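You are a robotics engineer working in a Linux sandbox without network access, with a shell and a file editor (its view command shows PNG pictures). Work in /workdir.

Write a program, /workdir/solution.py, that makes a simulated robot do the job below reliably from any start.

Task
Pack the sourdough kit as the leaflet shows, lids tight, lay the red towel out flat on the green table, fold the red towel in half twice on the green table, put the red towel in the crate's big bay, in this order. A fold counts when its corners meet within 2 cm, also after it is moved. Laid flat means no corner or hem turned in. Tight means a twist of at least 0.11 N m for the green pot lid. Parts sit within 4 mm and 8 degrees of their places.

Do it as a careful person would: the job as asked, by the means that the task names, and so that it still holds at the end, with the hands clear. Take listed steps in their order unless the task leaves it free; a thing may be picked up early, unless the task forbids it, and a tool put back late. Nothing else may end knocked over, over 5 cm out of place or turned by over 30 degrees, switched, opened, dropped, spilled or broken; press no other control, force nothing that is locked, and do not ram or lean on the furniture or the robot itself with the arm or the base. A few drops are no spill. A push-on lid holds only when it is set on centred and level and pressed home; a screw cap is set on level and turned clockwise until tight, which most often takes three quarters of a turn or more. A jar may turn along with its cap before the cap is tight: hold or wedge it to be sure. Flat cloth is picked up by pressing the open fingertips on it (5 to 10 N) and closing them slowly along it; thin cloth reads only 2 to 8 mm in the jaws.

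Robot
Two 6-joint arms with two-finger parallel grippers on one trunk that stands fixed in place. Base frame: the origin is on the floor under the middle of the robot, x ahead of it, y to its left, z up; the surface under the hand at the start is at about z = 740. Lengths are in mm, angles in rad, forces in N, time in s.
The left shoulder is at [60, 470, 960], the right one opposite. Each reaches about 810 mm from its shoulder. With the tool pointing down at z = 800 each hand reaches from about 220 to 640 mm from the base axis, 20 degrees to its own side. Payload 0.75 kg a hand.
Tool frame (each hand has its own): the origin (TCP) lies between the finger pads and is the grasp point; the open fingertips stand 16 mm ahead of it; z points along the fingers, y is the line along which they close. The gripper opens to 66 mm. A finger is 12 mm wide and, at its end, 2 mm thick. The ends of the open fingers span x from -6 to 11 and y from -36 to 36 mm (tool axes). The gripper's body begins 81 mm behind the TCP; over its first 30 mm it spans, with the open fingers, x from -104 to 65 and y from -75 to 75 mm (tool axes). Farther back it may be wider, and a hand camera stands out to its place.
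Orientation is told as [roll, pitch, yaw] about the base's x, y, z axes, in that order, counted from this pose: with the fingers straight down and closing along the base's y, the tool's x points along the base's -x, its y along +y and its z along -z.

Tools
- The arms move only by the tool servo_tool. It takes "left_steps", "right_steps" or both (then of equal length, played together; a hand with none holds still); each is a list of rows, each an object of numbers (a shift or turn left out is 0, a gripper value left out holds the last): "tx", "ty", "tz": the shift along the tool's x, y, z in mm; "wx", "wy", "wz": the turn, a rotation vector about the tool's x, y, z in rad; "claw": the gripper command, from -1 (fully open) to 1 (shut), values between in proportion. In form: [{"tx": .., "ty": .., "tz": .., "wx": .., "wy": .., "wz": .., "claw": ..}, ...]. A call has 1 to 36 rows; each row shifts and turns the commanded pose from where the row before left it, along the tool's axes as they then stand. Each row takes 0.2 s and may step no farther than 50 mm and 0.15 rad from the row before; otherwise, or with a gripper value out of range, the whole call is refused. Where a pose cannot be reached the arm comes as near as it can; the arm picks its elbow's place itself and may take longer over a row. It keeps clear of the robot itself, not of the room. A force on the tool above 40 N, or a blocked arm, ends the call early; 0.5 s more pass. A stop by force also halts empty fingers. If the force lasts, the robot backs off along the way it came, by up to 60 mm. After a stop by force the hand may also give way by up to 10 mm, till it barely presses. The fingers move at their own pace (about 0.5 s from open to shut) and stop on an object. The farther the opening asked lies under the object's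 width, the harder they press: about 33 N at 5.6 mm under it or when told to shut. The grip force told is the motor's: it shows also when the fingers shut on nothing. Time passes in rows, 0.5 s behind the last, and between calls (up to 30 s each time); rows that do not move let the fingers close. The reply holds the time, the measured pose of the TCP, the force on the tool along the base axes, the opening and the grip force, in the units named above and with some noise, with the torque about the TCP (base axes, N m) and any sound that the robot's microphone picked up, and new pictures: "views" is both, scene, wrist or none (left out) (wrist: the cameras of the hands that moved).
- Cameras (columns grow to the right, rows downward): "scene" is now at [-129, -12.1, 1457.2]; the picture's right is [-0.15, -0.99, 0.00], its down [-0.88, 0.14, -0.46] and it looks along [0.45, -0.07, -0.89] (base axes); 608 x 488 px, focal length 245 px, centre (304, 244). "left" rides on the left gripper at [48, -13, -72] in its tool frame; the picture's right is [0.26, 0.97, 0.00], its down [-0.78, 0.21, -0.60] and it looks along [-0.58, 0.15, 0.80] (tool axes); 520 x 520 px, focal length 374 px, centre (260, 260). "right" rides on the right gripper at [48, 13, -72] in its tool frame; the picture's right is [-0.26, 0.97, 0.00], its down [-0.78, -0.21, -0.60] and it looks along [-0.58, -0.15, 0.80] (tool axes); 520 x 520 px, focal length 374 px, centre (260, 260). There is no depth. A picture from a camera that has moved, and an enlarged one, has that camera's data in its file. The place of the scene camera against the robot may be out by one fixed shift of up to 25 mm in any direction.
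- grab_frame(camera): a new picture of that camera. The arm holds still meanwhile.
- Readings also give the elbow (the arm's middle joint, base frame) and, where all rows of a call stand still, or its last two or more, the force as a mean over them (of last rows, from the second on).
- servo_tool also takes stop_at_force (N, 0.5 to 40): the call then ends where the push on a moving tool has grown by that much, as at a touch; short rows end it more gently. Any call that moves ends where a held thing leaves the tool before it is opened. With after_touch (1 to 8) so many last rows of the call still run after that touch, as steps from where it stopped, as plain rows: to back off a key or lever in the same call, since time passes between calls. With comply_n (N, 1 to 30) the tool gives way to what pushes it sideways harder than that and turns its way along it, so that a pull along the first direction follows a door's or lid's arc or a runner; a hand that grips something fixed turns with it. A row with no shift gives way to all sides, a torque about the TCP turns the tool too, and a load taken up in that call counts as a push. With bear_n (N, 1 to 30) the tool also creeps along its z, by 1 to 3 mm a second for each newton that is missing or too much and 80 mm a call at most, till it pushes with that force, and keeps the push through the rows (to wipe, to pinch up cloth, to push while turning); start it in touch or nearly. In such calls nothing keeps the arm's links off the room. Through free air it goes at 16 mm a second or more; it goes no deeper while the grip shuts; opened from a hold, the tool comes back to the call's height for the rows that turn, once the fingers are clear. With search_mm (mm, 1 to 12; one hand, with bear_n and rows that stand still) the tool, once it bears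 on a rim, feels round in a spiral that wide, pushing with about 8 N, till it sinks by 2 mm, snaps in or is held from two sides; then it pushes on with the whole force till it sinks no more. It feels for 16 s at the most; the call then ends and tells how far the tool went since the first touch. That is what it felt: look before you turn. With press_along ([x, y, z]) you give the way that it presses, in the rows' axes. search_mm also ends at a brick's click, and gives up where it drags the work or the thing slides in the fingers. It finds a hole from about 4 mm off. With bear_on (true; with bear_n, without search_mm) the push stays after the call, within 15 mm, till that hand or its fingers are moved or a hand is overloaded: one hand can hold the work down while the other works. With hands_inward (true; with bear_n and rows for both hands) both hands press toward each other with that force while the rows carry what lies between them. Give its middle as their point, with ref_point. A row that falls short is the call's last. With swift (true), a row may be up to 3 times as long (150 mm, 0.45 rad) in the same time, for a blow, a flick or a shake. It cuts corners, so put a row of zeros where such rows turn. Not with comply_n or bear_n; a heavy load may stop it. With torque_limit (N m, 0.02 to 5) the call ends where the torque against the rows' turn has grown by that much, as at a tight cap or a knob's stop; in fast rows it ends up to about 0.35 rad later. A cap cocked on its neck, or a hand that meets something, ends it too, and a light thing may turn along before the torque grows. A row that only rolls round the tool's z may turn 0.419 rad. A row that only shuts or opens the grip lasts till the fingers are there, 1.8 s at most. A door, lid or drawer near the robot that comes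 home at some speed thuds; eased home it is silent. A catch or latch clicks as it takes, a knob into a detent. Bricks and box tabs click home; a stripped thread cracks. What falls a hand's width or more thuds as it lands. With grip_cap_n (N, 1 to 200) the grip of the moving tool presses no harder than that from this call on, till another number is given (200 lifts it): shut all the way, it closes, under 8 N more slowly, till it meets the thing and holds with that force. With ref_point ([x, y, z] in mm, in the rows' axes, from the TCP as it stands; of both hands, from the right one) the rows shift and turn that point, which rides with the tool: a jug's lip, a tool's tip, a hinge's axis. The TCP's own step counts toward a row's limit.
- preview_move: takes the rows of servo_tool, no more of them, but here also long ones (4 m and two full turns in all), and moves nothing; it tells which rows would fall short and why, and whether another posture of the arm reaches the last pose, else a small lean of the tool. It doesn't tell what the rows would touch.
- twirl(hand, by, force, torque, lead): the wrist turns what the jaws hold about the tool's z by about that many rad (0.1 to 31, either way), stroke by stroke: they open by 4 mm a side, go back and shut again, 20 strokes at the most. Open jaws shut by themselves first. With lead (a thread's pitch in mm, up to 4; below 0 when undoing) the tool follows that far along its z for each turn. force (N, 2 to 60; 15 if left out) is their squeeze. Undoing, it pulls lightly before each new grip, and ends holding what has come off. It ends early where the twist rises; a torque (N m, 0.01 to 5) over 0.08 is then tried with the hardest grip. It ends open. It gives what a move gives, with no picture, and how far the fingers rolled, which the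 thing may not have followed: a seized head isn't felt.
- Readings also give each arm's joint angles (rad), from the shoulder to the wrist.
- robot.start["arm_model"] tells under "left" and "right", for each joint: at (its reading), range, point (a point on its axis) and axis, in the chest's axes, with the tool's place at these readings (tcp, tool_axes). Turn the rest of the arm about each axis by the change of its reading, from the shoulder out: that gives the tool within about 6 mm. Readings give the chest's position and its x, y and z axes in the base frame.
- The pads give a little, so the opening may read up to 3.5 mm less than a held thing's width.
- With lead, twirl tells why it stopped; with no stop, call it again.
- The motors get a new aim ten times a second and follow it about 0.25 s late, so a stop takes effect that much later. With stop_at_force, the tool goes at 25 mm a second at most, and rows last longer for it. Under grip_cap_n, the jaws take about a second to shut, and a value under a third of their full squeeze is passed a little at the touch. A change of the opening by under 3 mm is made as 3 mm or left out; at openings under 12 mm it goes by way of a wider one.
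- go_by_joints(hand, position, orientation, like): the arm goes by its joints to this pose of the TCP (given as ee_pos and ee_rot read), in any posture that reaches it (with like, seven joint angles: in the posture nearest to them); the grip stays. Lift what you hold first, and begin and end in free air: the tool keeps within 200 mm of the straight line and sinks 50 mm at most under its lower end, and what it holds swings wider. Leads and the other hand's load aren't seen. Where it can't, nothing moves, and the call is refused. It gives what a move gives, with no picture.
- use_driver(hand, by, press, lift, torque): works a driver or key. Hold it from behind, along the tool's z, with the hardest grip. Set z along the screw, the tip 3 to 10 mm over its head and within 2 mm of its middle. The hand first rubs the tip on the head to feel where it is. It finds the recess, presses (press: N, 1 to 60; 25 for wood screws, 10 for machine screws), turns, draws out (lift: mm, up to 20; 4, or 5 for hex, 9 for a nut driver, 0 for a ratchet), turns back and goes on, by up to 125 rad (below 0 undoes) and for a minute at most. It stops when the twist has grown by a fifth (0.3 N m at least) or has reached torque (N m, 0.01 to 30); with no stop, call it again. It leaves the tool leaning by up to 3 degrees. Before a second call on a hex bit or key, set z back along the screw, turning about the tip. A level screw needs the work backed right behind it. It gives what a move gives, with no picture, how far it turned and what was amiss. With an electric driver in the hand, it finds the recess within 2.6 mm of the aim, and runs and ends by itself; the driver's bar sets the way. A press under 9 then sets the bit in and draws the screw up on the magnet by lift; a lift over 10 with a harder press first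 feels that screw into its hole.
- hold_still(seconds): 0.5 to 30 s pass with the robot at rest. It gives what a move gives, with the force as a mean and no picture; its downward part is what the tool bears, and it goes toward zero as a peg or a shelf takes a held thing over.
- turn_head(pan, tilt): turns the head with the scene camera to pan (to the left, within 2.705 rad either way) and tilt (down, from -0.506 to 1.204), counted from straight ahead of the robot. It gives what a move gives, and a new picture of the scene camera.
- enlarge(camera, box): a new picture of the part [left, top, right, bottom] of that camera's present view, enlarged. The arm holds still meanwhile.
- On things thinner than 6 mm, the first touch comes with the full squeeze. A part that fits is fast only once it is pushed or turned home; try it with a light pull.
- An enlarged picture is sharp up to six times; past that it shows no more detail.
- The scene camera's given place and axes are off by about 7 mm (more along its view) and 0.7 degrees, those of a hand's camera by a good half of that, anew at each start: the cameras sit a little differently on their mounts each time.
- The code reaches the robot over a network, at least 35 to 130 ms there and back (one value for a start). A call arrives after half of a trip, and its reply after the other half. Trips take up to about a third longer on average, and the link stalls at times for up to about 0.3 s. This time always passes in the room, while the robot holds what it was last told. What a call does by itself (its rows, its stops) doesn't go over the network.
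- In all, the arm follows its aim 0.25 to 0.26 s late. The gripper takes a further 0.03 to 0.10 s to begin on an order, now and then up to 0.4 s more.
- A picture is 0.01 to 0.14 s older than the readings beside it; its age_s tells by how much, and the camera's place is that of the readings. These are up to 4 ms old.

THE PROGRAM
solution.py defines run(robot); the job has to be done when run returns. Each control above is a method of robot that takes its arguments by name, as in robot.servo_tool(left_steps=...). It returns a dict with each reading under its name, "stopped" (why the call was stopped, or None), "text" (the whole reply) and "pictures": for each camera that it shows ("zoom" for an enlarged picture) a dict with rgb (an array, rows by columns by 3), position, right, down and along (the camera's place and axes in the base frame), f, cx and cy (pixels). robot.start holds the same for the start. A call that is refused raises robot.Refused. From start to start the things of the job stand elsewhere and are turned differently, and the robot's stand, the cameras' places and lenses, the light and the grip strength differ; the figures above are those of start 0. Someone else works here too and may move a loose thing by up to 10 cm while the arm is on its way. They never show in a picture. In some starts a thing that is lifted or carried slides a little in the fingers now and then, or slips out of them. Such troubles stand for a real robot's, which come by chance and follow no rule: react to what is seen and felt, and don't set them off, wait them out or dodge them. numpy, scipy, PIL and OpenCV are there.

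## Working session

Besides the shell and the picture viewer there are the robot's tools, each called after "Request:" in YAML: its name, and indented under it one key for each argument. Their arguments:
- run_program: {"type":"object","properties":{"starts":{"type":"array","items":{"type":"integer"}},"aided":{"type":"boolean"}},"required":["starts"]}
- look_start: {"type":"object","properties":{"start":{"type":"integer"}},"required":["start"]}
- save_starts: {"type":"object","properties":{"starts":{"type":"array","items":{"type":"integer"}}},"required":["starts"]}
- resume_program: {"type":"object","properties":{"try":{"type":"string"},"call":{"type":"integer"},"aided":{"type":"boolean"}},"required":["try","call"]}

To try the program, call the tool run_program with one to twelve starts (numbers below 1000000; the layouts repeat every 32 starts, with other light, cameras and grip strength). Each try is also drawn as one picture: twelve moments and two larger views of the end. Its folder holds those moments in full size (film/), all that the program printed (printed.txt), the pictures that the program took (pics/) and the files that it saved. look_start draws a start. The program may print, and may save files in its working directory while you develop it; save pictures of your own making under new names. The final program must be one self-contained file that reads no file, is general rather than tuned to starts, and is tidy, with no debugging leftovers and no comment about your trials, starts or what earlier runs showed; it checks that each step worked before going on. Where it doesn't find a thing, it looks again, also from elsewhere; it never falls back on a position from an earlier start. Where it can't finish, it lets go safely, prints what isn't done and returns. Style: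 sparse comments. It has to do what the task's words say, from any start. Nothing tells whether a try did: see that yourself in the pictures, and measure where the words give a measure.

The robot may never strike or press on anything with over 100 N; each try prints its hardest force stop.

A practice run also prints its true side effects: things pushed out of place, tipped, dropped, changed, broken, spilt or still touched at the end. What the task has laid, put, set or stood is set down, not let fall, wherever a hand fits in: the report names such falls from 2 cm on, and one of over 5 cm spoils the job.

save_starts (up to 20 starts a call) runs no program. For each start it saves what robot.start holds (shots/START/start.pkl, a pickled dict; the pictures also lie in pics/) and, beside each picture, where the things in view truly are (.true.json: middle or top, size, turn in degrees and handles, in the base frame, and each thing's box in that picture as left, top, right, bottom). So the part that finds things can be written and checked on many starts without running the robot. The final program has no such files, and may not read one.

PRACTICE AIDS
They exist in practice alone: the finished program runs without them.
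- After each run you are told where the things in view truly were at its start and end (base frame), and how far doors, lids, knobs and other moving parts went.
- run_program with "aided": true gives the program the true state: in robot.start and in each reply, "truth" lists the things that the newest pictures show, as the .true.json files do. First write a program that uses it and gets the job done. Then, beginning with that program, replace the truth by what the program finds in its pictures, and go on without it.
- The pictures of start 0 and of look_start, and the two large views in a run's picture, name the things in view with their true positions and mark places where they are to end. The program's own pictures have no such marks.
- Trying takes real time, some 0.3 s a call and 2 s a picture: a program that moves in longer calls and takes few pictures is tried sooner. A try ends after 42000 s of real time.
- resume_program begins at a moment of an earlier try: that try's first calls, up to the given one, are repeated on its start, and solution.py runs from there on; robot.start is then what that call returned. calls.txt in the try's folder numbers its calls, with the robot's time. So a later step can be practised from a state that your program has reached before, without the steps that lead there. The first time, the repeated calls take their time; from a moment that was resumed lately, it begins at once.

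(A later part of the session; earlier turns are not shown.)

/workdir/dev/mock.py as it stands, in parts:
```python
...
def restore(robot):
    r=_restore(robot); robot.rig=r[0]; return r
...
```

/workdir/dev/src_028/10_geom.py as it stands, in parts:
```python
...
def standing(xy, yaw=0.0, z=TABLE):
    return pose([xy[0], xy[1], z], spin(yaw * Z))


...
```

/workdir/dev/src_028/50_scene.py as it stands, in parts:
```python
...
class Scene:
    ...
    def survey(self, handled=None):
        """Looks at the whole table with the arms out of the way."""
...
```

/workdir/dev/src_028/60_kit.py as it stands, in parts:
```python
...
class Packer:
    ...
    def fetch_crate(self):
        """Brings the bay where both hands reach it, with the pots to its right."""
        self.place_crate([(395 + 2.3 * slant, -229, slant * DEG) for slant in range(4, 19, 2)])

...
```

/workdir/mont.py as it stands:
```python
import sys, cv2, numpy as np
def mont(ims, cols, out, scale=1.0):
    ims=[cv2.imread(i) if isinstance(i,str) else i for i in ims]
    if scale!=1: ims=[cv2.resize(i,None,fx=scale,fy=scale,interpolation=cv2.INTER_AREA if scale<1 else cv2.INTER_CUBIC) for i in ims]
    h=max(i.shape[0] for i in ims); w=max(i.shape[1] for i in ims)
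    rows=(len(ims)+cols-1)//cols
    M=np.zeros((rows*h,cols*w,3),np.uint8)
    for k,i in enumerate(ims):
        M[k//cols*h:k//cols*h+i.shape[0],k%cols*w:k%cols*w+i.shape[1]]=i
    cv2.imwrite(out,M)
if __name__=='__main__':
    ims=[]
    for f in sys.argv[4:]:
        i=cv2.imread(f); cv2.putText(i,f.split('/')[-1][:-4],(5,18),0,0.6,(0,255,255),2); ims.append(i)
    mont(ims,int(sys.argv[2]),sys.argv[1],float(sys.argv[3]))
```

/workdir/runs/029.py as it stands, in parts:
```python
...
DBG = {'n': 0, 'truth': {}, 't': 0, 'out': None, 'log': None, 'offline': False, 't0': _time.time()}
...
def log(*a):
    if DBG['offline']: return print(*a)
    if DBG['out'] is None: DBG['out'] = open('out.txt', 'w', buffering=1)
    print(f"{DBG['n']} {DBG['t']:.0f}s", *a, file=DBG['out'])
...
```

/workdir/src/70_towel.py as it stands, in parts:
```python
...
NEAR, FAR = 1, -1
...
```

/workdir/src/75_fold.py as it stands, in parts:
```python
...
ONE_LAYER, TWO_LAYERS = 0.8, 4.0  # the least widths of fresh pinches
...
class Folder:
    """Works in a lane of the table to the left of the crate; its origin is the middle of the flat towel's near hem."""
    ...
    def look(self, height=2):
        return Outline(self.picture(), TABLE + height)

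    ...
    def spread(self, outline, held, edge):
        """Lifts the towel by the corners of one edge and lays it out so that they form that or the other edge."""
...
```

```bash
cd /workdir && export OMP_NUM_THREADS=1 && cat dev/lib.py | head -30; cat > dev/x9.py <<'E'
def run(robot):
    global TWO_LAYERS
    rig, s, more = restore(robot); f = Folder(rig, s); p = Packer(rig, s)
    s.pots, s.lids, s.packed = [], [], [s.scraper, s.brush]
    extra = []
    if DBG['offline']:
        s.survey = lambda *a: None; TWO_LAYERS = 1
        extra = [lambda h=h, e=e: f.spread(f.look(), h, e) for h, e in ((NEAR, NEAR), (FAR, FAR), (FAR, NEAR), (NEAR, FAR), (NEAR, NEAR))]
    def fetch():
        if DBG['offline']: s.crate.T = standing((410, -228), 0.1)
        else: s.survey(); p.fetch_crate()
    for step in [f.hands.level] + extra + [f.flatten, f.fold_lengthwise, f.fold_across, fetch, f.stow]:
        log('STEP', step.__name__)
        try: step()
        except Trouble as e: log('TROUBLE', e)
E
time python3 dev/mock.py runs/021_start10/ck_0172_flat.pkl 0 dev/x9.py 2>&1 | grep -v "moved True" | cut -c1-200
```

```text
import os,sys,glob,json,pickle,time
sys.path.insert(0,'/workdir')
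from mont import mont
for f in sorted(glob.glob('/workdir/src/*.py'))+['/workdir/dev/dbg.py']: exec(compile(open(f).read(),f,'exec'))
np.set_printoptions(precision=2,suppress=True,linewidth=200)
def pic(f):
    j=json.load(open(f[:-4]+'.json')); j['rgb']=cv2.imread(f)[:,:,::-1].copy(); return j
def vw(f):
    j=pic(f); return View(j['rgb'],camera_pose(j),j['f'],(j['cx'],j['cy']))
def tw(g): return g*[1,1,1,1/DEG,1/DEG,1/DEG]
def reading(r,h): return pose(r[h+'_ee_pos'],Rotation.from_euler('xyz',r[h+'_ee_rot']).as_matrix()@np.diag([-1.,1,-1]))
def truthT(t):
    if 'top' in t: return standing(t['top'])
    return standing(t['centre'],t['yaw']*DEG,t['foot_top_z'][0])
DBG['offline']=True
def stream(f):
    f=open(f if f.endswith('.pkl') else f'/workdir/runs/{f}/log.pkl','rb')
    while True:
        try: yield pickle.load(f)
        except Exception: return
RESUME mock 0
STEP level
level left -0.29 [[np.float64(740.017295171876), np.float64(740.2645459342639)], [np.float64(740.3685852178468), np.float64(740.0937482870567)]] [376.3  213.09 741.99]
level right 0.14 [[np.float64(740.017295171876), np.float64(740.2645459342639)], [np.float64(740.3685852178468), np.float64(740.0937482870567)]] [ 347.77 -122.8   742.  ]
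STEP <lambda>
  look 1.00 2 [392.42 352.   392.52 353.75] [[272, -156], [624, -156], [626, 236], [272, 236]]
  look 1.00 2 [392.42 352.   392.52 353.75] [[272, -156], [624, -156], [626, 236], [272, 236]]
pinch left [316.3 193.2 742. ] lean 0 [-4.81  3.32  0.  ] 2.5 50.0
pinch right [ 316.66 -113.05  742.  ] lean 0 [-3.73 -5.21  0.01] 2.5 50.0
  smoothed [('left', array([-22.1 ,  22.65,   0.  ]), 50.0), ('right', array([-22.34, -23.24,   0.  ]), 50.0)]
STEP <lambda>
  look 0.63 11 [332.72 261.34 338.66 258.22] [[317, -101], [578, -103], [578, 234], [320, 231]]
  look 0.63 11 [332.72 261.34 338.66 258.22] [[317, -101], [578, -103], [578, 234], [320, 231]]
pinch left [531.01 190.39 742.  ] lean 22 [-7.91  3.64  0.01] 2.5 50.0
pinch right [539.11 -61.65 742.  ] lean 22 [-6.44 -5.09  0.  ] 2.5 50.0
  smoothed [('left', array([15.94, 22.67,  0.  ]), 50.0), ('right', array([ 16.86, -23.54,   0.  ]), 50.0)]
STEP <lambda>
  look 0.59 37 [344.39 204.6  331.94 278.72] [[320, -118], [522, -85], [572, 242], [294, 224]]
  look 0.59 37 [344.39 204.6  331.94 278.72] [[320, -118], [522, -85], [572, 242], [294, 224]]
pinch left [520.41 172.05 742.  ] lean 22 [-7.81  3.93  0.01] 2.5 50.0
pinch right [529.29 -28.35 742.  ] lean 22 [-6.27 -5.49  0.  ] 2.5 50.0
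   near 67 strain [1.16 0.57]
   near 88 strain [1.16 0.43]
   near 97 strain [1.38 0.5 ]
  smoothed [('left', array([17.5 , 23.86, -0.  ]), 50.0), ('right', array([ 18.73, -24.49,   0.01]), 50.0)]
   near 132 strain [1.62 0.37]
   near 159 strain [1.55 0.07]
STEP <lambda>
  look 0.44 35 [290.46 243.66 278.85 198.13] [[300, -102], [542, -71], [538, 206], [341, 185]]
  look 0.44 35 [290.46 243.66 278.85 198.13] [[300, -102], [542, -71], [538, 206], [341, 185]]
   near 13 strain [0 0]
   near 4 strain [0 0]
   near 4 strain [0 0]
   near 3 strain [0.   0.05]
pinch left [352.59 124.01 742.  ] lean 21 [-3.53  5.06 -0.04] 2.5 50.0
pinch right [352.51 -23.   742.  ] lean 26 [-3.01 -5.53  0.01] 2.5 50.0
   near 4 strain [0.   0.07]
   near 1 strain [0.55 0.6 ]
   near 2 strain [0.44 0.58]
   near 1 strain [0.   0.59]
   near 0 strain [0.   0.58]
   near 2 strain [0.   0.51]
   near 3 strain [0.  0.2]
  smoothed [('left', array([-23.13,  23.32,  -0.03]), 50.0), ('right', array([-23.01, -24.05,   0.02]), 50.0)]
   near 7 strain [0 0]
   near 3 strain [0 0]
STEP <lambda>
  look 0.37 24 [263.31 205.45 224.18 219.37] [[299, -83], [502, -51], [514, 172], [295, 179]]
  look 0.37 24 [263.31 205.45 224.18 219.37] [[299, -83], [502, -51], [514, 172], [295, 179]]
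   near 8 strain [0 0]
   near 5 strain [0 0]
   near 3 strain [0 0]
pinch left [339.22 136.27 742.  ] lean 16 [-3.65  5.17 -0.03] 2.5 50.0
pinch right [342.86 -34.47 742.  ] lean 20 [-3.14 -5.78  0.01] 2.5 50.0
   near 4 strain [0 0]
   near 1 strain [0.59 0.58]
   near 0 strain [0.59 0.6 ]
   near 8 strain [0.6  0.58]
   near 2 strain [0.59 0.59]
   near 3 strain [0 0]
   near 2 strain [0 0]
  smoothed [('left', array([-22.01,  22.66,  -0.03]), 50.0), ('right', array([-21.73, -23.21,   0.01]), 50.0)]
   near 2 strain [0 0]
   near 2 strain [0 0]
STEP flatten
  look 0.41 14 [195.   266.02 232.69 265.53] [[310, -39], [575, -30], [575, 202], [314, 155]]
  look 0.41 14 [195.   266.02 232.69 265.53] [[310, -39], [575, -30], [575, 202], [314, 155]]
pinch left [531.76 149.09 742.  ] lean 0 [-4.92  3.14 -0.  ] 2.5 50.0
  look 0.18 37 [333.4  289.95 206.42  26.67] [[495, 56], [785, 63], [785, 270], [767, 250]]
length 392.44686066797203 [ 390.18   70.24 1280.09]
  look 0.28 99 [ 65.55 187.73 545.81 379.85] [[325, 48], [278, -133], [729, 173], [356, 106]]
  look 0.28 99 [ 65.55 187.73 545.81 379.85] [[325, 48], [278, -133], [729, 173], [356, 106]]
pinch right [335.93 -14.96 742.  ] lean 0 [-2.86 -4.78  0.  ] 0.0 50.0
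  look 0.27 29 [213.72  93.69 287.25 317.83] [[370, -65], [451, -18], [688, 144], [370, 148]]
pinch right [432.38  -5.73 742.  ] lean 14 [-3.82 -4.91  0.  ] 2.5 58.0
span 342.35212574488867 326.07222904643845
  look 0.35 21 [141.06 200.25 374.4  225.1 ] [[620, 70], [785, -42], [785, 331], [595, 209]]
length 257.0569177831967 [ 430.21  227.8  1160.13]
  look 0.49 112 [358.8  249.83 272.68 394.46] [[594, -146], [594, 103], [581, 375], [318, 82]]
  look 0.49 36 [364.91 349.54 312.67 169.97] [[318, 61], [596, -150], [589, 162], [565, 330]]
pinch left [407.75  72.33 742.  ] lean 0 [-3.35  4.41 -0.  ] 2.5 50.0
span 265.1128457776451 254.43388208089056
  look 0.69 24 [301.96 231.   472.02 284.95] [[559, -73], [786, -120], [784, 351], [529, 226]]
length 338.29740256862056 [ 429.9   -62.5  1160.24]
  look 0.74 30 [346.02 326.73 271.9  328.3 ] [[306, -96], [631, -58], [587, 209], [261, 246]]
  look 0.69 16 [345.41 291.24 270.51 336.15] [[308, -96], [597, -60], [597, 209], [263, 245]]
  smoothed [('left', array([-26.96,  26.35,  -0.  ]), 62.0), ('right', array([-23.22, -30.7 ,   0.  ]), 62.0)]
  look 0.69 16 [345.41 291.24 270.51 336.15] [[308, -96], [597, -60], [597, 209], [263, 245]]
NEATEN 1 False False False
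  look 0.69 16 [345.41 291.24 270.51 336.15] [[308, -96], [597, -60], [597, 209], [263, 245]]
pinch left [559.71 154.2  742.  ] lean 22 [-8.06  4.    0.01] 2.5 50.0
pinch right [558.28 -20.22 742.  ] lean 26 [-5.77 -4.92  0.  ] 2.5 50.0
   near 50 strain [1.06 0.58]
   near 77 strain [1.04 0.46]
   near 102 strain [1.03 0.52]
   near 110 strain [1.28 0.54]
  smoothed [('left', array([17.6 , 24.17, -0.01]), 50.0), ('right', array([ 18.88, -24.27,   0.02]), 50.0)]
   near 148 strain [1.46 0.64]
   near 178 strain [1.4  0.89]
  look 0.43 4 [226.22 265.88 223.18 263.03] [[307, -48], [573, -49], [573, 173], [310, 177]]
   near 24 strain [0.29 0.38]
   near 24 strain [0.19 0.31]
   near 31 strain [0.38 0.39]
  smoothed [('left', array([23.75, 24.78, -0.  ]), 62.0), ('right', array([ 23.24, -26.38,   0.  ]), 62.0)]
   near 60 strain [0.8  0.33]
  look 0.43 4 [226.22 265.88 223.18 263.03] [[307, -48], [573, -49], [573, 173], [310, 177]]
NEATEN -1 False False False
  look 0.43 4 [226.22 265.88 223.18 263.03] [[307, -48], [573, -49], [573, 173], [310, 177]]
pinch left [349.19  -8.83 742.  ] lean 0 [-3.15  4.92 -0.  ] 2.5 50.0
  look 0.20 48 [111.4  193.36 146.57 297.34] [[592, 44], [785, 43], [785, 190], [499, 107]]
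length 371.27706054569444 [ 390.3    70.15 1280.09]
  look 0.25 82 [196.48 281.42 198.09 393.25] [[296, -101], [535, 46], [691, 169], [304, 94]]
  look 0.25 82 [196.48 281.42 198.09 393.25] [[296, -101], [535, 46], [691, 169], [304, 94]]
pinch right [344.78  20.08 742.  ] lean 0 [-2.91 -4.85  0.  ] 2.5 50.0
span 342.30019148519904 328.53878797054097
  look 0.50 22 [309.05 195.85 535.91 206.74] [[632, -41], [786, -162], [784, 373], [607, 266]]
length 233.66631700876667 [ 430.14  228.87 1160.14]
  look 0.57 32 [350.89 201.04 356.43 257.92] [[388, -132], [586, -98], [587, 257], [333, 214]]
  look 0.57 32 [350.89 201.04 356.43 257.92] [[388, -132], [586, -98], [587, 257], [333, 214]]
  smoothed [('left', array([-26.73,  27.33,   0.  ]), 62.0), ('right', array([-16.57, -34.71,   0.  ]), 62.0)]
  look 0.57 32 [350.89 201.04 356.43 257.92] [[388, -132], [586, -98], [587, 257], [333, 214]]
NEATEN 1 False False False
  look 0.57 32 [350.89 201.04 356.43 257.92] [[388, -132], [586, -98], [587, 257], [333, 214]]
pinch left [550.16 201.06 742.  ] lean 22 [-8.09  3.23  0.01] 2.5 50.0
pinch right [552.18 -57.3  742.  ] lean 22 [-6.07 -4.62  0.  ] 2.5 50.0
   near 127 strain [1.3  0.59]
   near 138 strain [1.2  0.58]
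   near 221 strain [1.27 0.56]
   near 231 strain [1.5 0.8]
  smoothed [('left', array([19.91, 21.71,  0.  ]), 50.0), ('right', array([ 18.46, -24.2 ,   0.02]), 50.0)]
   near 264 strain [1.58 0.71]
   near 305 strain [1.67 1.04]
  look 0.45 27 [308.73 240.03 285.4  185.83] [[304, -97], [543, -79], [501, 202], [316, 210]]
   near 19 strain [0.   0.64]
   near 19 strain [0.   0.55]
   near 31 strain [0.   0.52]
  smoothed [('left', array([14.88, 32.38, -0.  ]), 62.0), ('right', array([ 19.83, -30.24,   0.  ]), 62.0)]
  look 0.45 27 [308.73 240.03 285.4  185.83] [[304, -97], [543, -79], [501, 202], [316, 210]]
NEATEN -1 False False False
  look 0.45 27 [308.73 240.03 285.4  185.83] [[304, -97], [543, -79], [501, 202], [316, 210]]
pinch left [479.34 177.15 742.  ] lean 0 [-4.52  3.5  -0.  ] 2.5 50.0
  look 0.25 241 [322.54 584.98 173.11 309.81] [[205, -7], [785, 69], [785, 242], [509, 101]]
length 472.09200539057724 [ 389.87   69.82 1280.11]
  look 0.21 198 [300.31 118.75 564.93 371.5 ] [[328, 57], [444, 31], [979, 214], [612, 156]]
  look 0.21 198 [300.31 118.75 564.93 371.5 ] [[328, 57], [444, 31], [979, 214], [612, 156]]
pinch right [332.77  47.76 742.  ] lean 14 [-2.82 -5.45 -0.  ] 0.0 50.0
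  look 0.18 28 [311.47  77.7  285.84  51.15] [[427, 107], [452, 33], [719, 136], [728, 186]]
pinch right [408.33  82.53 742.  ] lean 28 [-3.61 -6.35  0.01] 2.5 58.0
span 420 410.6090638023661
  look 0.51 7 [193.36 316.62 552.27 229.2 ] [[545, 69], [786, -137], [784, 415], [638, 239]]
length 282.11404482034095 [ 430.08  270.23 1160.32]
  look 0.63 186 [520.53 396.27 157.39 496.42] [[281, 54], [598, -182], [594, -25], [593, 471]]
  look 0.63 186 [520.53 396.27 157.39 496.42] [[281, 54], [598, -182], [594, -25], [593, 471]]
  smoothed [('left', array([ 3.41, 34.9 , -0.  ]), 62.0), ('right', array([-36.87,  -7.41,   0.  ]), 62.0)]
  look 0.63 186 [520.53 396.27 157.39 496.42] [[281, 54], [598, -182], [594, -25], [593, 471]]
NEATEN 1 False False False
  look 0.63 186 [520.53 396.27 157.39 496.42] [[281, 54], [598, -182], [594, -25], [593, 471]]
pinch left [552.36 231.08 742.  ] lean 22 [-8.15  2.83  0.  ] 2.5 50.0
pinch right [552.77 -99.99 742.  ] lean 22 [-7.04 -4.83  0.01] 2.5 50.0
   near 206 strain [1.09 0.69]
   near 218 strain [1.21 0.72]
   near 244 strain [1.23 0.7 ]
   near 252 strain [1.17 0.91]
  smoothed [('left', array([17.73, 22.73, -0.01]), 50.0), ('right', array([ 18.08, -24.37,   0.02]), 50.0)]
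   near 287 strain [1.48 0.98]
   near 314 strain [1.36 1.05]
  look 0.50 66 [288.39 281.28 382.24 209.08] [[317, -145], [572, -27], [423, 324], [319, 142]]
  smoothed [('left', array([-0.61, 36.73, -0.  ]), 62.0), ('right', array([ 23.05, -27.15,   0.  ]), 62.0)]
  look 0.50 66 [288.39 281.28 382.24 209.08] [[317, -145], [572, -27], [423, 324], [319, 142]]
NEATEN -1 False False False
  look 0.50 66 [288.39 281.28 382.24 209.08] [[317, -145], [572, -27], [423, 324], [319, 142]]
pinch left [352.34 191.67 742.  ] lean 0 [-3.31  3.02  0.  ] 2.5 50.0
  look 0.20 49 [ 89.43 299.65 173.65 283.6 ] [[489, 42], [785, 89], [785, 263], [544, 112]]
length 390.83070928330164 [ 390.58   70.38 1280.15]
  look 0.20 124 [328.7  122.28 549.49 203.21] [[287, 80], [312, -38], [804, 204], [609, 147]]
  look 0.20 124 [328.7  122.28 549.49 203.21] [[287, 80], [312, -38], [804, 204], [609, 147]]
pinch right [346.95  18.77 742.  ] lean 0 [-3.77 -4.35  0.  ] 2.5 50.0
span 360.67857748865293 334.6061399846678
  look 0.63 9 [356.31 255.5  519.1  180.73] [[546, -26], [786, -114], [784, 404], [624, 320]]
length 281.3828155787911 [ 430.21  232.01 1160.15]
  look 0.62 30 [329.28 258.92 336.56 259.12] [[335, -37], [585, -104], [587, 231], [335, 291]]
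  look 0.62 30 [329.28 258.92 336.56 259.12] [[335, -37], [585, -104], [587, 231], [335, 291]]
  smoothed [('left', array([-21.23,  31.31,  -0.  ]), 62.0), ('right', array([-25.74, -28.66,   0.  ]), 62.0)]
  look 0.62 30 [329.28 258.92 336.56 259.12] [[335, -37], [585, -104], [587, 231], [335, 291]]
NEATEN 1 False False False
  look 0.62 30 [329.28 258.92 336.56 259.12] [[335, -37], [585, -104], [587, 231], [335, 291]]
pinch left [552.71 193.11 742.  ] lean 22 [-8.09  3.48  0.01] 2.5 50.0
pinch right [552.48 -61.01 742.  ] lean 22 [-6.18 -4.8   0.  ] 2.5 50.0
   near 123 strain [1.29 0.57]
   near 139 strain [1.22 0.55]
   near 186 strain [1.49 0.78]
  smoothed [('left', array([18.37, 22.79,  0.  ]), 50.0), ('right', array([ 18.44, -24.18,   0.02]), 50.0)]
   near 219 strain [1.66 0.72]
   near 245 strain [1.54 1.03]
  look 0.46 29 [300.28 234.97 287.32 197.56] [[302, -96], [536, -74], [527, 213], [330, 202]]
   near 32 strain [0.  0.7]
   near 32 strain [0.   0.61]
  smoothed [('left', array([16.02, 31.43, -0.  ]), 62.0), ('right', array([ 19.65, -30.48,   0.  ]), 62.0)]
  look 0.46 29 [300.28 234.97 287.32 197.56] [[302, -96], [536, -74], [527, 213], [330, 202]]
NEATEN -1 False False False
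  look 0.46 29 [300.28 234.97 287.32 197.56] [[302, -96], [536, -74], [527, 213], [330, 202]]
pinch right [492.16 -42.08 742.  ] lean 8 [-4.77 -4.17  0.  ] 2.5 50.0
  look 0.21 33 [183.39 186.82 128.45 313.93] [[600, -149], [786, -168], [785, -39], [472, -18]]
length 433.3089871271246 [ 389.99  -70.02 1280.03]
  look 0.25 112 [310.65 251.86 575.92 122.73] [[605, -158], [856, -184], [323, 33], [303, -87]]
  look 0.25 112 [310.65 251.86 575.92 122.73] [[605, -158], [856, -184], [323, 33], [303, -87]]
pinch left [342.27 -17.51 742.  ] lean 0 [-2.46  5.19 -0.  ] 0.0 50.0
  look 0.25 97 [346.23 150.83 335.45 203.98] [[608, -176], [757, -154], [452, -14], [269, -104]]
pinch left [414.56 -67.75 742.  ] lean 28 [-4.06  5.59  0.  ] 2.5 58.0
   near 26 strain [0.53 0.23]
   near 22 strain [0.52 0.45]
span 320 306.1007423071942
  look 0.71 15 [198.85 273.39 460.5  368.4 ] [[524, -76], [786, -154], [785, 305], [469, 115]]
length 377.7688596936431 [ 430.14  -88.55 1160.12]
  look 0.76 36 [235.6  397.16 333.92 337.42] [[277, -99], [674, -107], [653, 225], [329, 130]]
  look 0.68 39 [235.38 342.32 349.5  282.04] [[300, -74], [642, -94], [600, 252], [334, 158]]
pinch right [362.14 -39.38 742.  ] lean 0 [-3.15 -4.47  0.  ] 2.5 50.0
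span 439.3295664122092 419.1800219060394
  look 0.54 122 [227.62 350.31 631.61 284.15] [[640, -65], [786, -383], [785, 247], [526, 131]]
< truncated lines 240-269 >
...372, 85], [409, 3], [952, 203], [625, 167]]
  look 0.30 170 [265.65  90.07 578.41 328.8 ] [[372, 85], [409, 3], [952, 203], [625, 167]]
pinch right [345.24   5.4  742.  ] lean 0 [-2.69 -4.93  0.  ] 2.5 50.0
span 427.86725030304376 419.6911869180831
  look 0.80 29 [381.39 314.15 650.57 206.6 ] [[509, -18], [786, -168], [784, 482], [632, 342]]
length 319.32503769274456 [ 430.06  274.6  1160.32]
  look 0.76 25 [365.03 320.5  397.39 243.85] [[298, -36], [598, -147], [598, 249], [365, 322]]
  look 0.76 25 [365.03 320.5  397.39 243.85] [[298, -36], [598, -147], [598, 249], [365, 322]]
  smoothed [('left', array([-16.68,  33.61,  -0.  ]), 62.0), ('right', array([-28.74, -25.24,   0.  ]), 62.0)]
  look 0.76 25 [365.03 320.5  397.39 243.85] [[298, -36], [598, -147], [598, 249], [365, 322]]
NEATEN 1 False False False
  look 0.76 25 [365.03 320.5  397.39 243.85] [[298, -36], [598, -147], [598, 249], [365, 322]]
pinch left [565.97 241.16 742.  ] lean 22 [-8.27  2.63  0.01] 2.5 50.0
pinch right [ 566.7  -106.71  742.  ] lean 22 [-6.96 -4.55  0.  ] 2.5 50.0
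   near 223 strain [1.05 0.74]
   near 234 strain [1.15 0.7 ]
   near 257 strain [1.18 0.83]
   near 266 strain [1.13 0.88]
  smoothed [('left', array([17.84, 22.64, -0.01]), 50.0), ('right', array([ 18.14, -24.32,   0.02]), 50.0)]
   near 301 strain [1.44 1.13]
   near 328 strain [1.34 1.1 ]
  look 0.56 199 [625.68 293.33 180.74 376.28] [[309, -157], [574, -30], [523, 142], [333, 467]]
   near 2 strain [0.  0.5]
   near 2 strain [0.   0.44]
   near 3 strain [0.   0.44]
  smoothed [('left', array([29.52, 16.38, -0.  ]), 62.0), ('right', array([ 21.86, -28.27,   0.  ]), 62.0)]
   near 11 strain [0.   0.43]
   near 18 strain [0.02 0.28]
  look 0.56 199 [625.68 293.33 180.74 376.28] [[309, -157], [574, -30], [523, 142], [333, 467]]
NEATEN -1 False False False
  look 0.56 199 [625.68 293.33 180.74 376.28] [[309, -157], [574, -30], [523, 142], [333, 467]]
pinch left [358.84 226.36 742.  ] lean 0 [-4.62  3.56  0.  ] 2.5 50.0
pinch right [357.25 -98.43 742.  ] lean 0 [-4.61 -4.76  0.01] 2.5 50.0
  smoothed [('left', array([-23.84,  22.25,   0.  ]), 50.0), ('right', array([-23.92, -23.49,   0.  ]), 50.0)]
  look 0.63 28 [342.86 261.38 356.26 231.72] [[317, -87], [574, -137], [575, 218], [346, 253]]
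  smoothed [('left', array([-19.4 ,  32.56,  -0.  ]), 62.0), ('right', array([-25.27, -29.04,   0.  ]), 62.0)]
  look 0.63 28 [342.86 261.38 356.26 231.72] [[317, -87], [574, -137], [575, 218], [346, 253]]
NEATEN 1 False False False
  look 0.63 28 [342.86 261.38 356.26 231.72] [[317, -87], [574, -137], [575, 218], [346, 253]]
pinch left [358.94 -51.82 742.  ] lean 6 [-2.91  5.62 -0.  ] 2.5 50.0
  look 0.25 33 [110.05 224.77 171.4  300.11] [[561, 35], [785, 19], [785, 191], [493, 121]]
length 403.10342772216814 [ 389.96   69.98 1280.08]
  look 0.25 134 [178.43  61.32 436.32 601.74] [[390, -29], [440, 5], [825, 210], [241, 68]]
  look 0.25 134 [178.43  61.32 436.32 601.74] [[390, -29], [440, 5], [825, 210], [241, 68]]
pinch right [344.23  40.83 742.  ] lean 14 [-3.01 -5.55  0.  ] 2.5 50.0
span 434.1061900976067 406.85323751560674
  look 0.44 12 [176.87 335.09 512.07 186.29] [[548, 94], [786, -142], [784, 369], [662, 229]]
length 284.1107470692318 [ 429.98  267.41 1160.37]
  look 0.60 79 [433.83 374.8  219.75 414.8 ] [[598, -233], [596, 141], [600, 361], [297, 78]]
  look 0.60 79 [433.83 374.8  219.75 414.8 ] [[598, -233], [596, 141], [600, 361], [297, 78]]
  smoothed [('left', array([-37.14,   1.51,   0.  ]), 62.0), ('right', array([  4.58, -36.83,   0.01]), 62.0)]
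  look 0.60 79 [433.83 374.8  219.75 414.8 ] [[598, -233], [596, 141], [600, 361], [297, 78]]
NEATEN 1 False False False
  look 0.60 79 [433.83 374.8  219.75 414.8 ] [[598, -233], [596, 141], [600, 361], [297, 78]]
pinch left [552.21 230.28 742.  ] lean 22 [-8.15  2.85  0.  ] 2.5 50.0
pinch right [552.56 -97.28 742.  ] lean 22 [-6.99 -4.85  0.01] 2.5 50.0
   near 203 strain [1.1  0.68]
   near 215 strain [1.24 0.72]
   near 241 strain [1.24 0.71]
   near 249 strain [1.18 0.9 ]
  smoothed [('left', array([17.73, 22.75, -0.01]), 50.0), ('right', array([ 18.12, -24.32,   0.02]), 50.0)]
   near 284 strain [1.48 0.98]
   near 311 strain [1.37 1.05]
  look 0.52 165 [599.06 427.43  91.93 280.58] [[321, -297], [531, 74], [554, 163], [309, 301]]
  smoothed [('left', array([23.94, 24.69, -0.  ]), 62.0)]
  look 0.52 165 [599.06 427.43  91.93 280.58] [[321, -297], [531, 74], [554, 163], [309, 301]]
NEATEN -1 False True False
  look 0.52 165 [599.06 427.43  91.93 280.58] [[321, -297], [531, 74], [554, 163], [309, 301]]
pinch left [386.25 232.5  742.  ] lean 0 [-3.63  2.33 -0.  ] 2.5 50.0
  look 0.26 45 [338.75  65.11 133.76 415.8 ] [[721, 68], [785, 81], [785, 215], [384, 103]]
length 489.46733995969805 [ 390.47   70.37 1280.15]
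  look 0.27 287 [413.37 149.69 730.02 445.87] [[238, 32], [382, -7], [1067, 244], [628, 169]]
  look 0.27 287 [413.37 149.69 730.02 445.87] [[238, 32], [382, -7], [1067, 244], [628, 169]]
pinch right [327.31  47.55 742.  ] lean 14 [-2.72 -5.29 -0.  ] 0.0 50.0
  look 0.34 60 [263.2  202.71 359.08 205.69] [[341, 80], [503, -41], [784, 182], [579, 194]]
pinch right [457.49  48.23 742.  ] lean 28 [-4.47 -5.62 -0.  ] 2.5 58.0
   near 29 strain [0.5 0.5]
span 380 366.23162252201524
  look 0.68 15 [327.74 247.82 526.11 235.73] [[549, -44], [786, -118], [784, 408], [586, 280]]
length 292.8194882463756 [ 430.04  247.93 1160.34]
  look 0.73 24 [362.32 293.39 374.42 258.6 ] [[311, -93], [603, -121], [569, 251], [311, 268]]
  look 0.73 24 [362.32 293.39 374.42 258.6 ] [[311, -93], [603, -121], [569, 251], [311, 268]]
  smoothed [('left', array([-22.51,  30.35,  -0.  ]), 62.0), ('right', array([-23.78, -30.28,   0.  ]), 62.0)]
  look 0.73 24 [362.32 293.39 374.42 258.6 ] [[311, -93], [603, -121], [569, 251], [311, 268]]
NEATEN 1 False True False
  look 0.73 24 [362.32 293.39 374.42 258.6 ] [[311, -93], [603, -121], [569, 251], [311, 268]]
pinch left [553.6  216.48 742.  ] lean 22 [-8.14  3.08  0.01] 2.5 50.0
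pinch right [552.79 -76.33 742.  ] lean 22 [-6.57 -4.87  0.  ] 2.5 50.0
   near 167 strain [1.25 0.58]
   near 164 strain [1.45 0.63]
   near 207 strain [1.51 0.61]
   near 214 strain [1.45 0.85]
  smoothed [('left', array([17.66, 22.81, -0.03]), 50.0), ('right', array([ 18.4 , -24.06,   0.01]), 50.0)]
   near 249 strain [1.6  0.84]
   near 277 strain [1.22 1.07]
  look 0.48 22 [332.83 210.   318.21 205.76] [[334, -117], [543, -91], [501, 224], [296, 212]]
  smoothed [('left', array([12.51, 33.51, -0.  ]), 62.0), ('right', array([ 19.68, -30.14,   0.  ]), 62.0)]
   near 110 strain [0.   0.76]
  look 0.48 22 [332.83 210.   318.21 205.76] [[334, -117], [543, -91], [501, 224], [296, 212]]
NEATEN -1 False False False
  look 0.48 22 [332.83 210.   318.21 205.76] [[334, -117], [543, -91], [501, 224], [296, 212]]
pinch left [365.88 -63.54 742.  ] lean 8 [-3.01  5.72  0.  ] 2.5 50.0
  look 0.19 396 [501.   658.25 112.44 174.76] [[128, 12], [785, 55], [785, 168], [612, 144]]
length 375.9260070208129 [ 390.04   70.06 1280.02]
  look 0.24 28 [111.41 229.06 190.75 434.85] [[321, -23], [538, 52], [693, 162], [268, 73]]
  look 0.24 28 [111.41 229.06 190.75 434.85] [[321, -23], [538, 52], [693, 162], [268, 73]]
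pinch right [343.19 -25.   742.  ] lean 0 [-2.94 -4.75  0.  ] 2.5 50.0
   near 178 strain [0.71 0.78]
span 365.4176613371325 338.3978112017249
  look 0.55 23 [453.11 189.26 567.7  134.46] [[601, -115], [786, -158], [784, 409], [675, 331]]
length 240.01517182530927 [ 430.14  233.34 1160.31]
  look 0.57 22 [332.91 222.77 355.12 222.43] [[348, -81], [569, -111], [600, 242], [377, 249]]
  look 0.57 22 [332.91 222.77 355.12 222.43] [[348, -81], [569, -111], [600, 242], [377, 249]]
  smoothed [('left', array([-19.42,  32.67,  -0.  ]), 62.0), ('right', array([-23.92, -30.31,   0.  ]), 62.0)]
  look 0.57 22 [332.91 222.77 355.12 222.43] [[348, -81], [569, -111], [600, 242], [377, 249]]
NEATEN 1 False False False
  look 0.57 22 [332.91 222.77 355.12 222.43] [[348, -81], [569, -111], [600, 242], [377, 249]]
pinch left [553.1  194.93 742.  ] lean 22 [-8.09  3.45  0.01] 2.5 50.0
pinch right [552.84 -62.03 742.  ] lean 22 [-6.2 -4.8  0. ] 2.5 50.0
   near 125 strain [1.3  0.59]
   near 136 strain [1.2  0.57]
   near 219 strain [1.26 0.55]
   near 229 strain [1.55 0.79]
  smoothed [('left', array([19.98, 21.61,  0.  ]), 50.0), ('right', array([ 18.44, -24.17,   0.02]), 50.0)]
   near 263 strain [1.57 0.71]
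   near 304 strain [1.66 1.04]
  look 0.42 24 [321.84 178.28 342.39 179.08] [[339, -102], [517, -92], [472, 247], [296, 216]]
   near 60 strain [0.   0.76]
  smoothed [('left', array([ 9.19, 34.89, -0.  ]), 62.0), ('right', array([ 17.31, -31.84,   0.  ]), 62.0)]
   near 125 strain [0.  0.8]
  look 0.42 24 [321.84 178.28 342.39 179.08] [[339, -102], [517, -92], [472, 247], [296, 216]]
NEATEN -1 False False False
  look 0.42 24 [321.84 178.28 342.39 179.08] [[339, -102], [517, -92], [472, 247], [296, 216]]
pinch left [367.67 -52.22 742.  ] lean 4 [-2.91  5.38  0.  ] 2.5 50.0
  look 0.19 29 [102.99 283.04  97.43 242.92] [[506, 38], [785, 82], [785, 180], [547, 132]]
length 389.1549023486025 [ 389.84   69.94 1280.02]
  look 0.24 67 [130.45 200.63 224.9  501.9 ] [[371, 1], [568, 43], [747, 178], [258, 66]]
  look 0.24 67 [130.45 200.63 224.9  501.9 ] [[371, 1], [568, 43], [747, 178], [258, 66]]
pinch right [359.51   7.65 742.  ] lean 0 [-2.71 -4.97  0.  ] 2.5 50.0
span 354.4182987070666 342.0646810420111
  look 0.38 32 [300.08 171.08 602.37 200.4 ] [[676, -56], [786, -187], [784, 414], [680, 243]]
length 202.31872791239857 [ 430.04  235.61 1160.38]
  look 0.50 40 [404.8  174.03 343.26 214.31] [[411, -134], [582, -107], [588, 236], [377, 268]]
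  look 0.50 43 [410.3  168.66 337.11 218.85] [[417, -142], [583, -110], [593, 226], [377, 266]]
pinch left [427.54 186.26 742.  ] lean 0 [-4.35  2.61 -0.  ] 2.5 50.0
span 372.42470681498526 356.9551236543766
  look 0.77 264 [258.68 489.34 898.73 328.16] [[605, -18], [786, -473], [784, 425], [523, 226]]
length 311.54573957938555 [ 430.01 -113.47 1160.15]
  look 0.73 29 [363.76 231.34 392.78 325.07] [[372, -155], [593, -88], [597, 304], [289, 198]]
  look 0.73 29 [363.76 231.34 392.78 325.07] [[372, -155], [593, -88], [597, 304], [289, 198]]
  smoothed [('left', array([-29.44,  23.94,  -0.  ]), 62.0), ('right', array([-15.68, -35.  ,   0.  ]), 62.0)]
  look 0.73 29 [363.76 231.34 392.78 325.07] [[372, -155], [593, -88], [597, 304], [289, 198]]
NEATEN 1 False False False
  look 0.73 29 [363.76 231.34 392.78 325.07] [[372, -155], [593, -88], [597, 304], [289, 198]]
pinch left [546.45 228.87 742.  ] lean 22 [-7.81 -4.8  -0.03] 2.5 50.0
pinch right [556.84 -73.21 742.  ] lean 22 [-6.67  3.12  0.01] 2.5 50.0
   near 162 strain [1.19 0.68]
   near 38 strain [2.44 0.57]
   near 21 strain [2.27 0.64]
   near 252 strain [1.44 0.64]
   near 286 strain [1.44 0.94]
  smoothed [('left', array([19.14, 27.18,  0.  ]), 50.0), ('right', array([ 18.47, -29.01,   0.01]), 50.0)]
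   near 328 strain [1.81 0.84]
   near 360 strain [1.83 1.14]
  look 0.50 28 [317.04 197.82 356.07 237.24] [[314, -52], [482, -156], [542, 194], [315, 264]]
  smoothed [('left', array([21.25, 27.33, -0.  ]), 62.0), ('right', array([  7.87, -36.  ,   0.  ]), 62.0)]
  look 0.50 28 [317.04 197.82 356.07 237.24] [[314, -52], [482, -156], [542, 194], [315, 264]]
NEATEN -1 False False False
  look 0.50 28 [317.04 197.82 356.07 237.24] [[314, -52], [482, -156], [542, 194], [315, 264]]
pinch right [448.43 -79.6  742.  ] lean 0 [-4.05 -3.98  0.  ] 2.5 50.0
  look 0.35 72 [200.79 287.86 172.7  402.04] [[510, -123], [786, -207], [785, -34], [390, 36]]
length 474.4762779455273 [ 390.27  -70.24 1280.08]
  look 0.32 162 [168.41 669.33 450.67 223.73] [[285, -95], [945, -208], [526, -42], [330, 66]]
  look 0.32 162 [168.41 669.33 450.67 223.73] [[285, -95], [945, -208], [526, -42], [330, 66]]
pinch left [343.15 -22.47 742.  ] lean 0 [-2.46  5.2  -0.  ] 2.5 50.0
span 502.16841736447043 490.9864779831182
  look 0.44 24 [176.53 229.32 489.19 244.59] [[613, 4], [786, -146], [784, 342], [601, 180]]
length 263.44464131115353 [ 429.91 -180.92 1160.35]
  look 0.60 24 [154.1  290.49 504.78 295.96] [[357, -12], [591, -185], [594, 319], [358, 141]]
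  look 0.59 24 [190.11 261.03 489.57 288.09] [[380, -24], [599, -166], [589, 322], [350, 162]]
pinch right [402.3   12.86 742.  ] lean 14 [-3.63 -5.2   0.  ] 2.5 50.0
span 388.7966398213861 365.12881546348683
  look 0.96 12 [413.97 272.23 587.1  291.77] [[519, -127], [786, -180], [784, 406], [518, 286]]
length 314.9587869945583 [ 429.92  247.28 1160.4 ]
TROUBLE the towel does not lie flat
STEP fold_lengthwise
  look 0.81 12 [363.3  302.14 364.41 301.54] [[289, -116], [591, -117], [590, 246], [289, 246]]
pinch left [449.16 228.54 742.  ] lean 0 [-4.52 -9.97  0.02] 2.5 50.0
pinch right [446.1  -99.23 742.  ] lean 0 [-4.11  8.94 -0.01] 2.5 50.0
  look 0.36 18 [319.89 152.27 356.4  146.25] [[435, -40], [586, -21], [443, 305], [306, 252]]
  smoothed [('left', array([-2.83, 36.68, -2.  ]), 62.0), ('right', array([ 21.1 , -28.87,  -2.  ]), 62.0)]
  look 0.36 18 [319.89 152.27 356.4  146.25] [[435, -40], [586, -21], [443, 305], [306, 252]]
fold1 [34 34 34 34 34 34 34 34 34 34 34 34 34 34]
TROUBLE the first fold is uneven
STEP fold_across
  look 0.36 19 [320.87 152.32 356.43 146.43] [[436, -40], [587, -21], [444, 305], [307, 252]]
   near 21 strain [0.49 0.48]
   near 21 strain [0.46 0.5 ]
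   near 21 strain [0.44 0.47]
pinch left [503.48 132.71 742.  ] lean 18 [-4.2   2.64  0.  ] 2.5 50.0
pinch right [378.71  96.18 742.  ] lean 32 [-2.66 -6.67  0.01] 2.5 50.0
   near 20 strain [0.46 0.49]
   near 21 strain [0.6  0.59]
   near 20 strain [0.52 0.47]
   near 24 strain [0 0]
   near 24 strain [0.07 0.54]
   near 35 strain [0.42 0.61]
   near 26 strain [0.   0.54]
   near 28 strain [0.   0.54]
   near 27 strain [0.   0.54]
  look 0.18 21 [135.44 163.78 214.18 105.53] [[340, 56], [466, -48], [488, 164], [384, 184]]
  smoothed [('left', array([19.55, 29.35, -2.  ]), 62.0)]
  look 0.17 22 [133.55 162.16 211.65 106.16] [[338, 56], [463, -48], [484, 162], [380, 182]]
TROUBLE the second fold is uneven
STEP fetch
STEP stow
  look 0.17 22 [132.98 162.17 211.56 105.57] [[337, 56], [461, -48], [483, 162], [379, 182]]
   near 26 strain [0.   0.55]
   near 25 strain [0.05 0.72]
   near 28 strain [0.03 0.67]
pinch left [401.26 168.27 742.  ] lean 21 [-5.79  3.97  0.  ] 2.5 50.0
pinch right [360.06  44.97 742.  ] lean 32 [-4.13 -7.96  0.01] 2.5 50.0
   near 26 strain [0.   0.64]
   near 26 strain [0.   0.45]
   near 24 strain [0.55 0.  ]
   near 30 strain [0.52 0.42]
   near 30 strain [0.52 0.42]
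   near 30 strain [0.55 0.45]
  look 0.26 29 [166.38 176.07 235.52 195.3 ] [[343, -242], [515, -281], [514, -45], [321, -77]]
  smoothed [('left', array([23.06, 27.64, -8.  ]), 62.0)]
  look 0.26 28 [165.75 175.94 235.05 194.18] [[342, -242], [513, -280], [512, -45], [321, -77]]
TROUBLE the towel does not lie folded in the bay
time 2195.0000000001137
real	2m11.605s
user	2m10.772s
sys	0m0.908s
```

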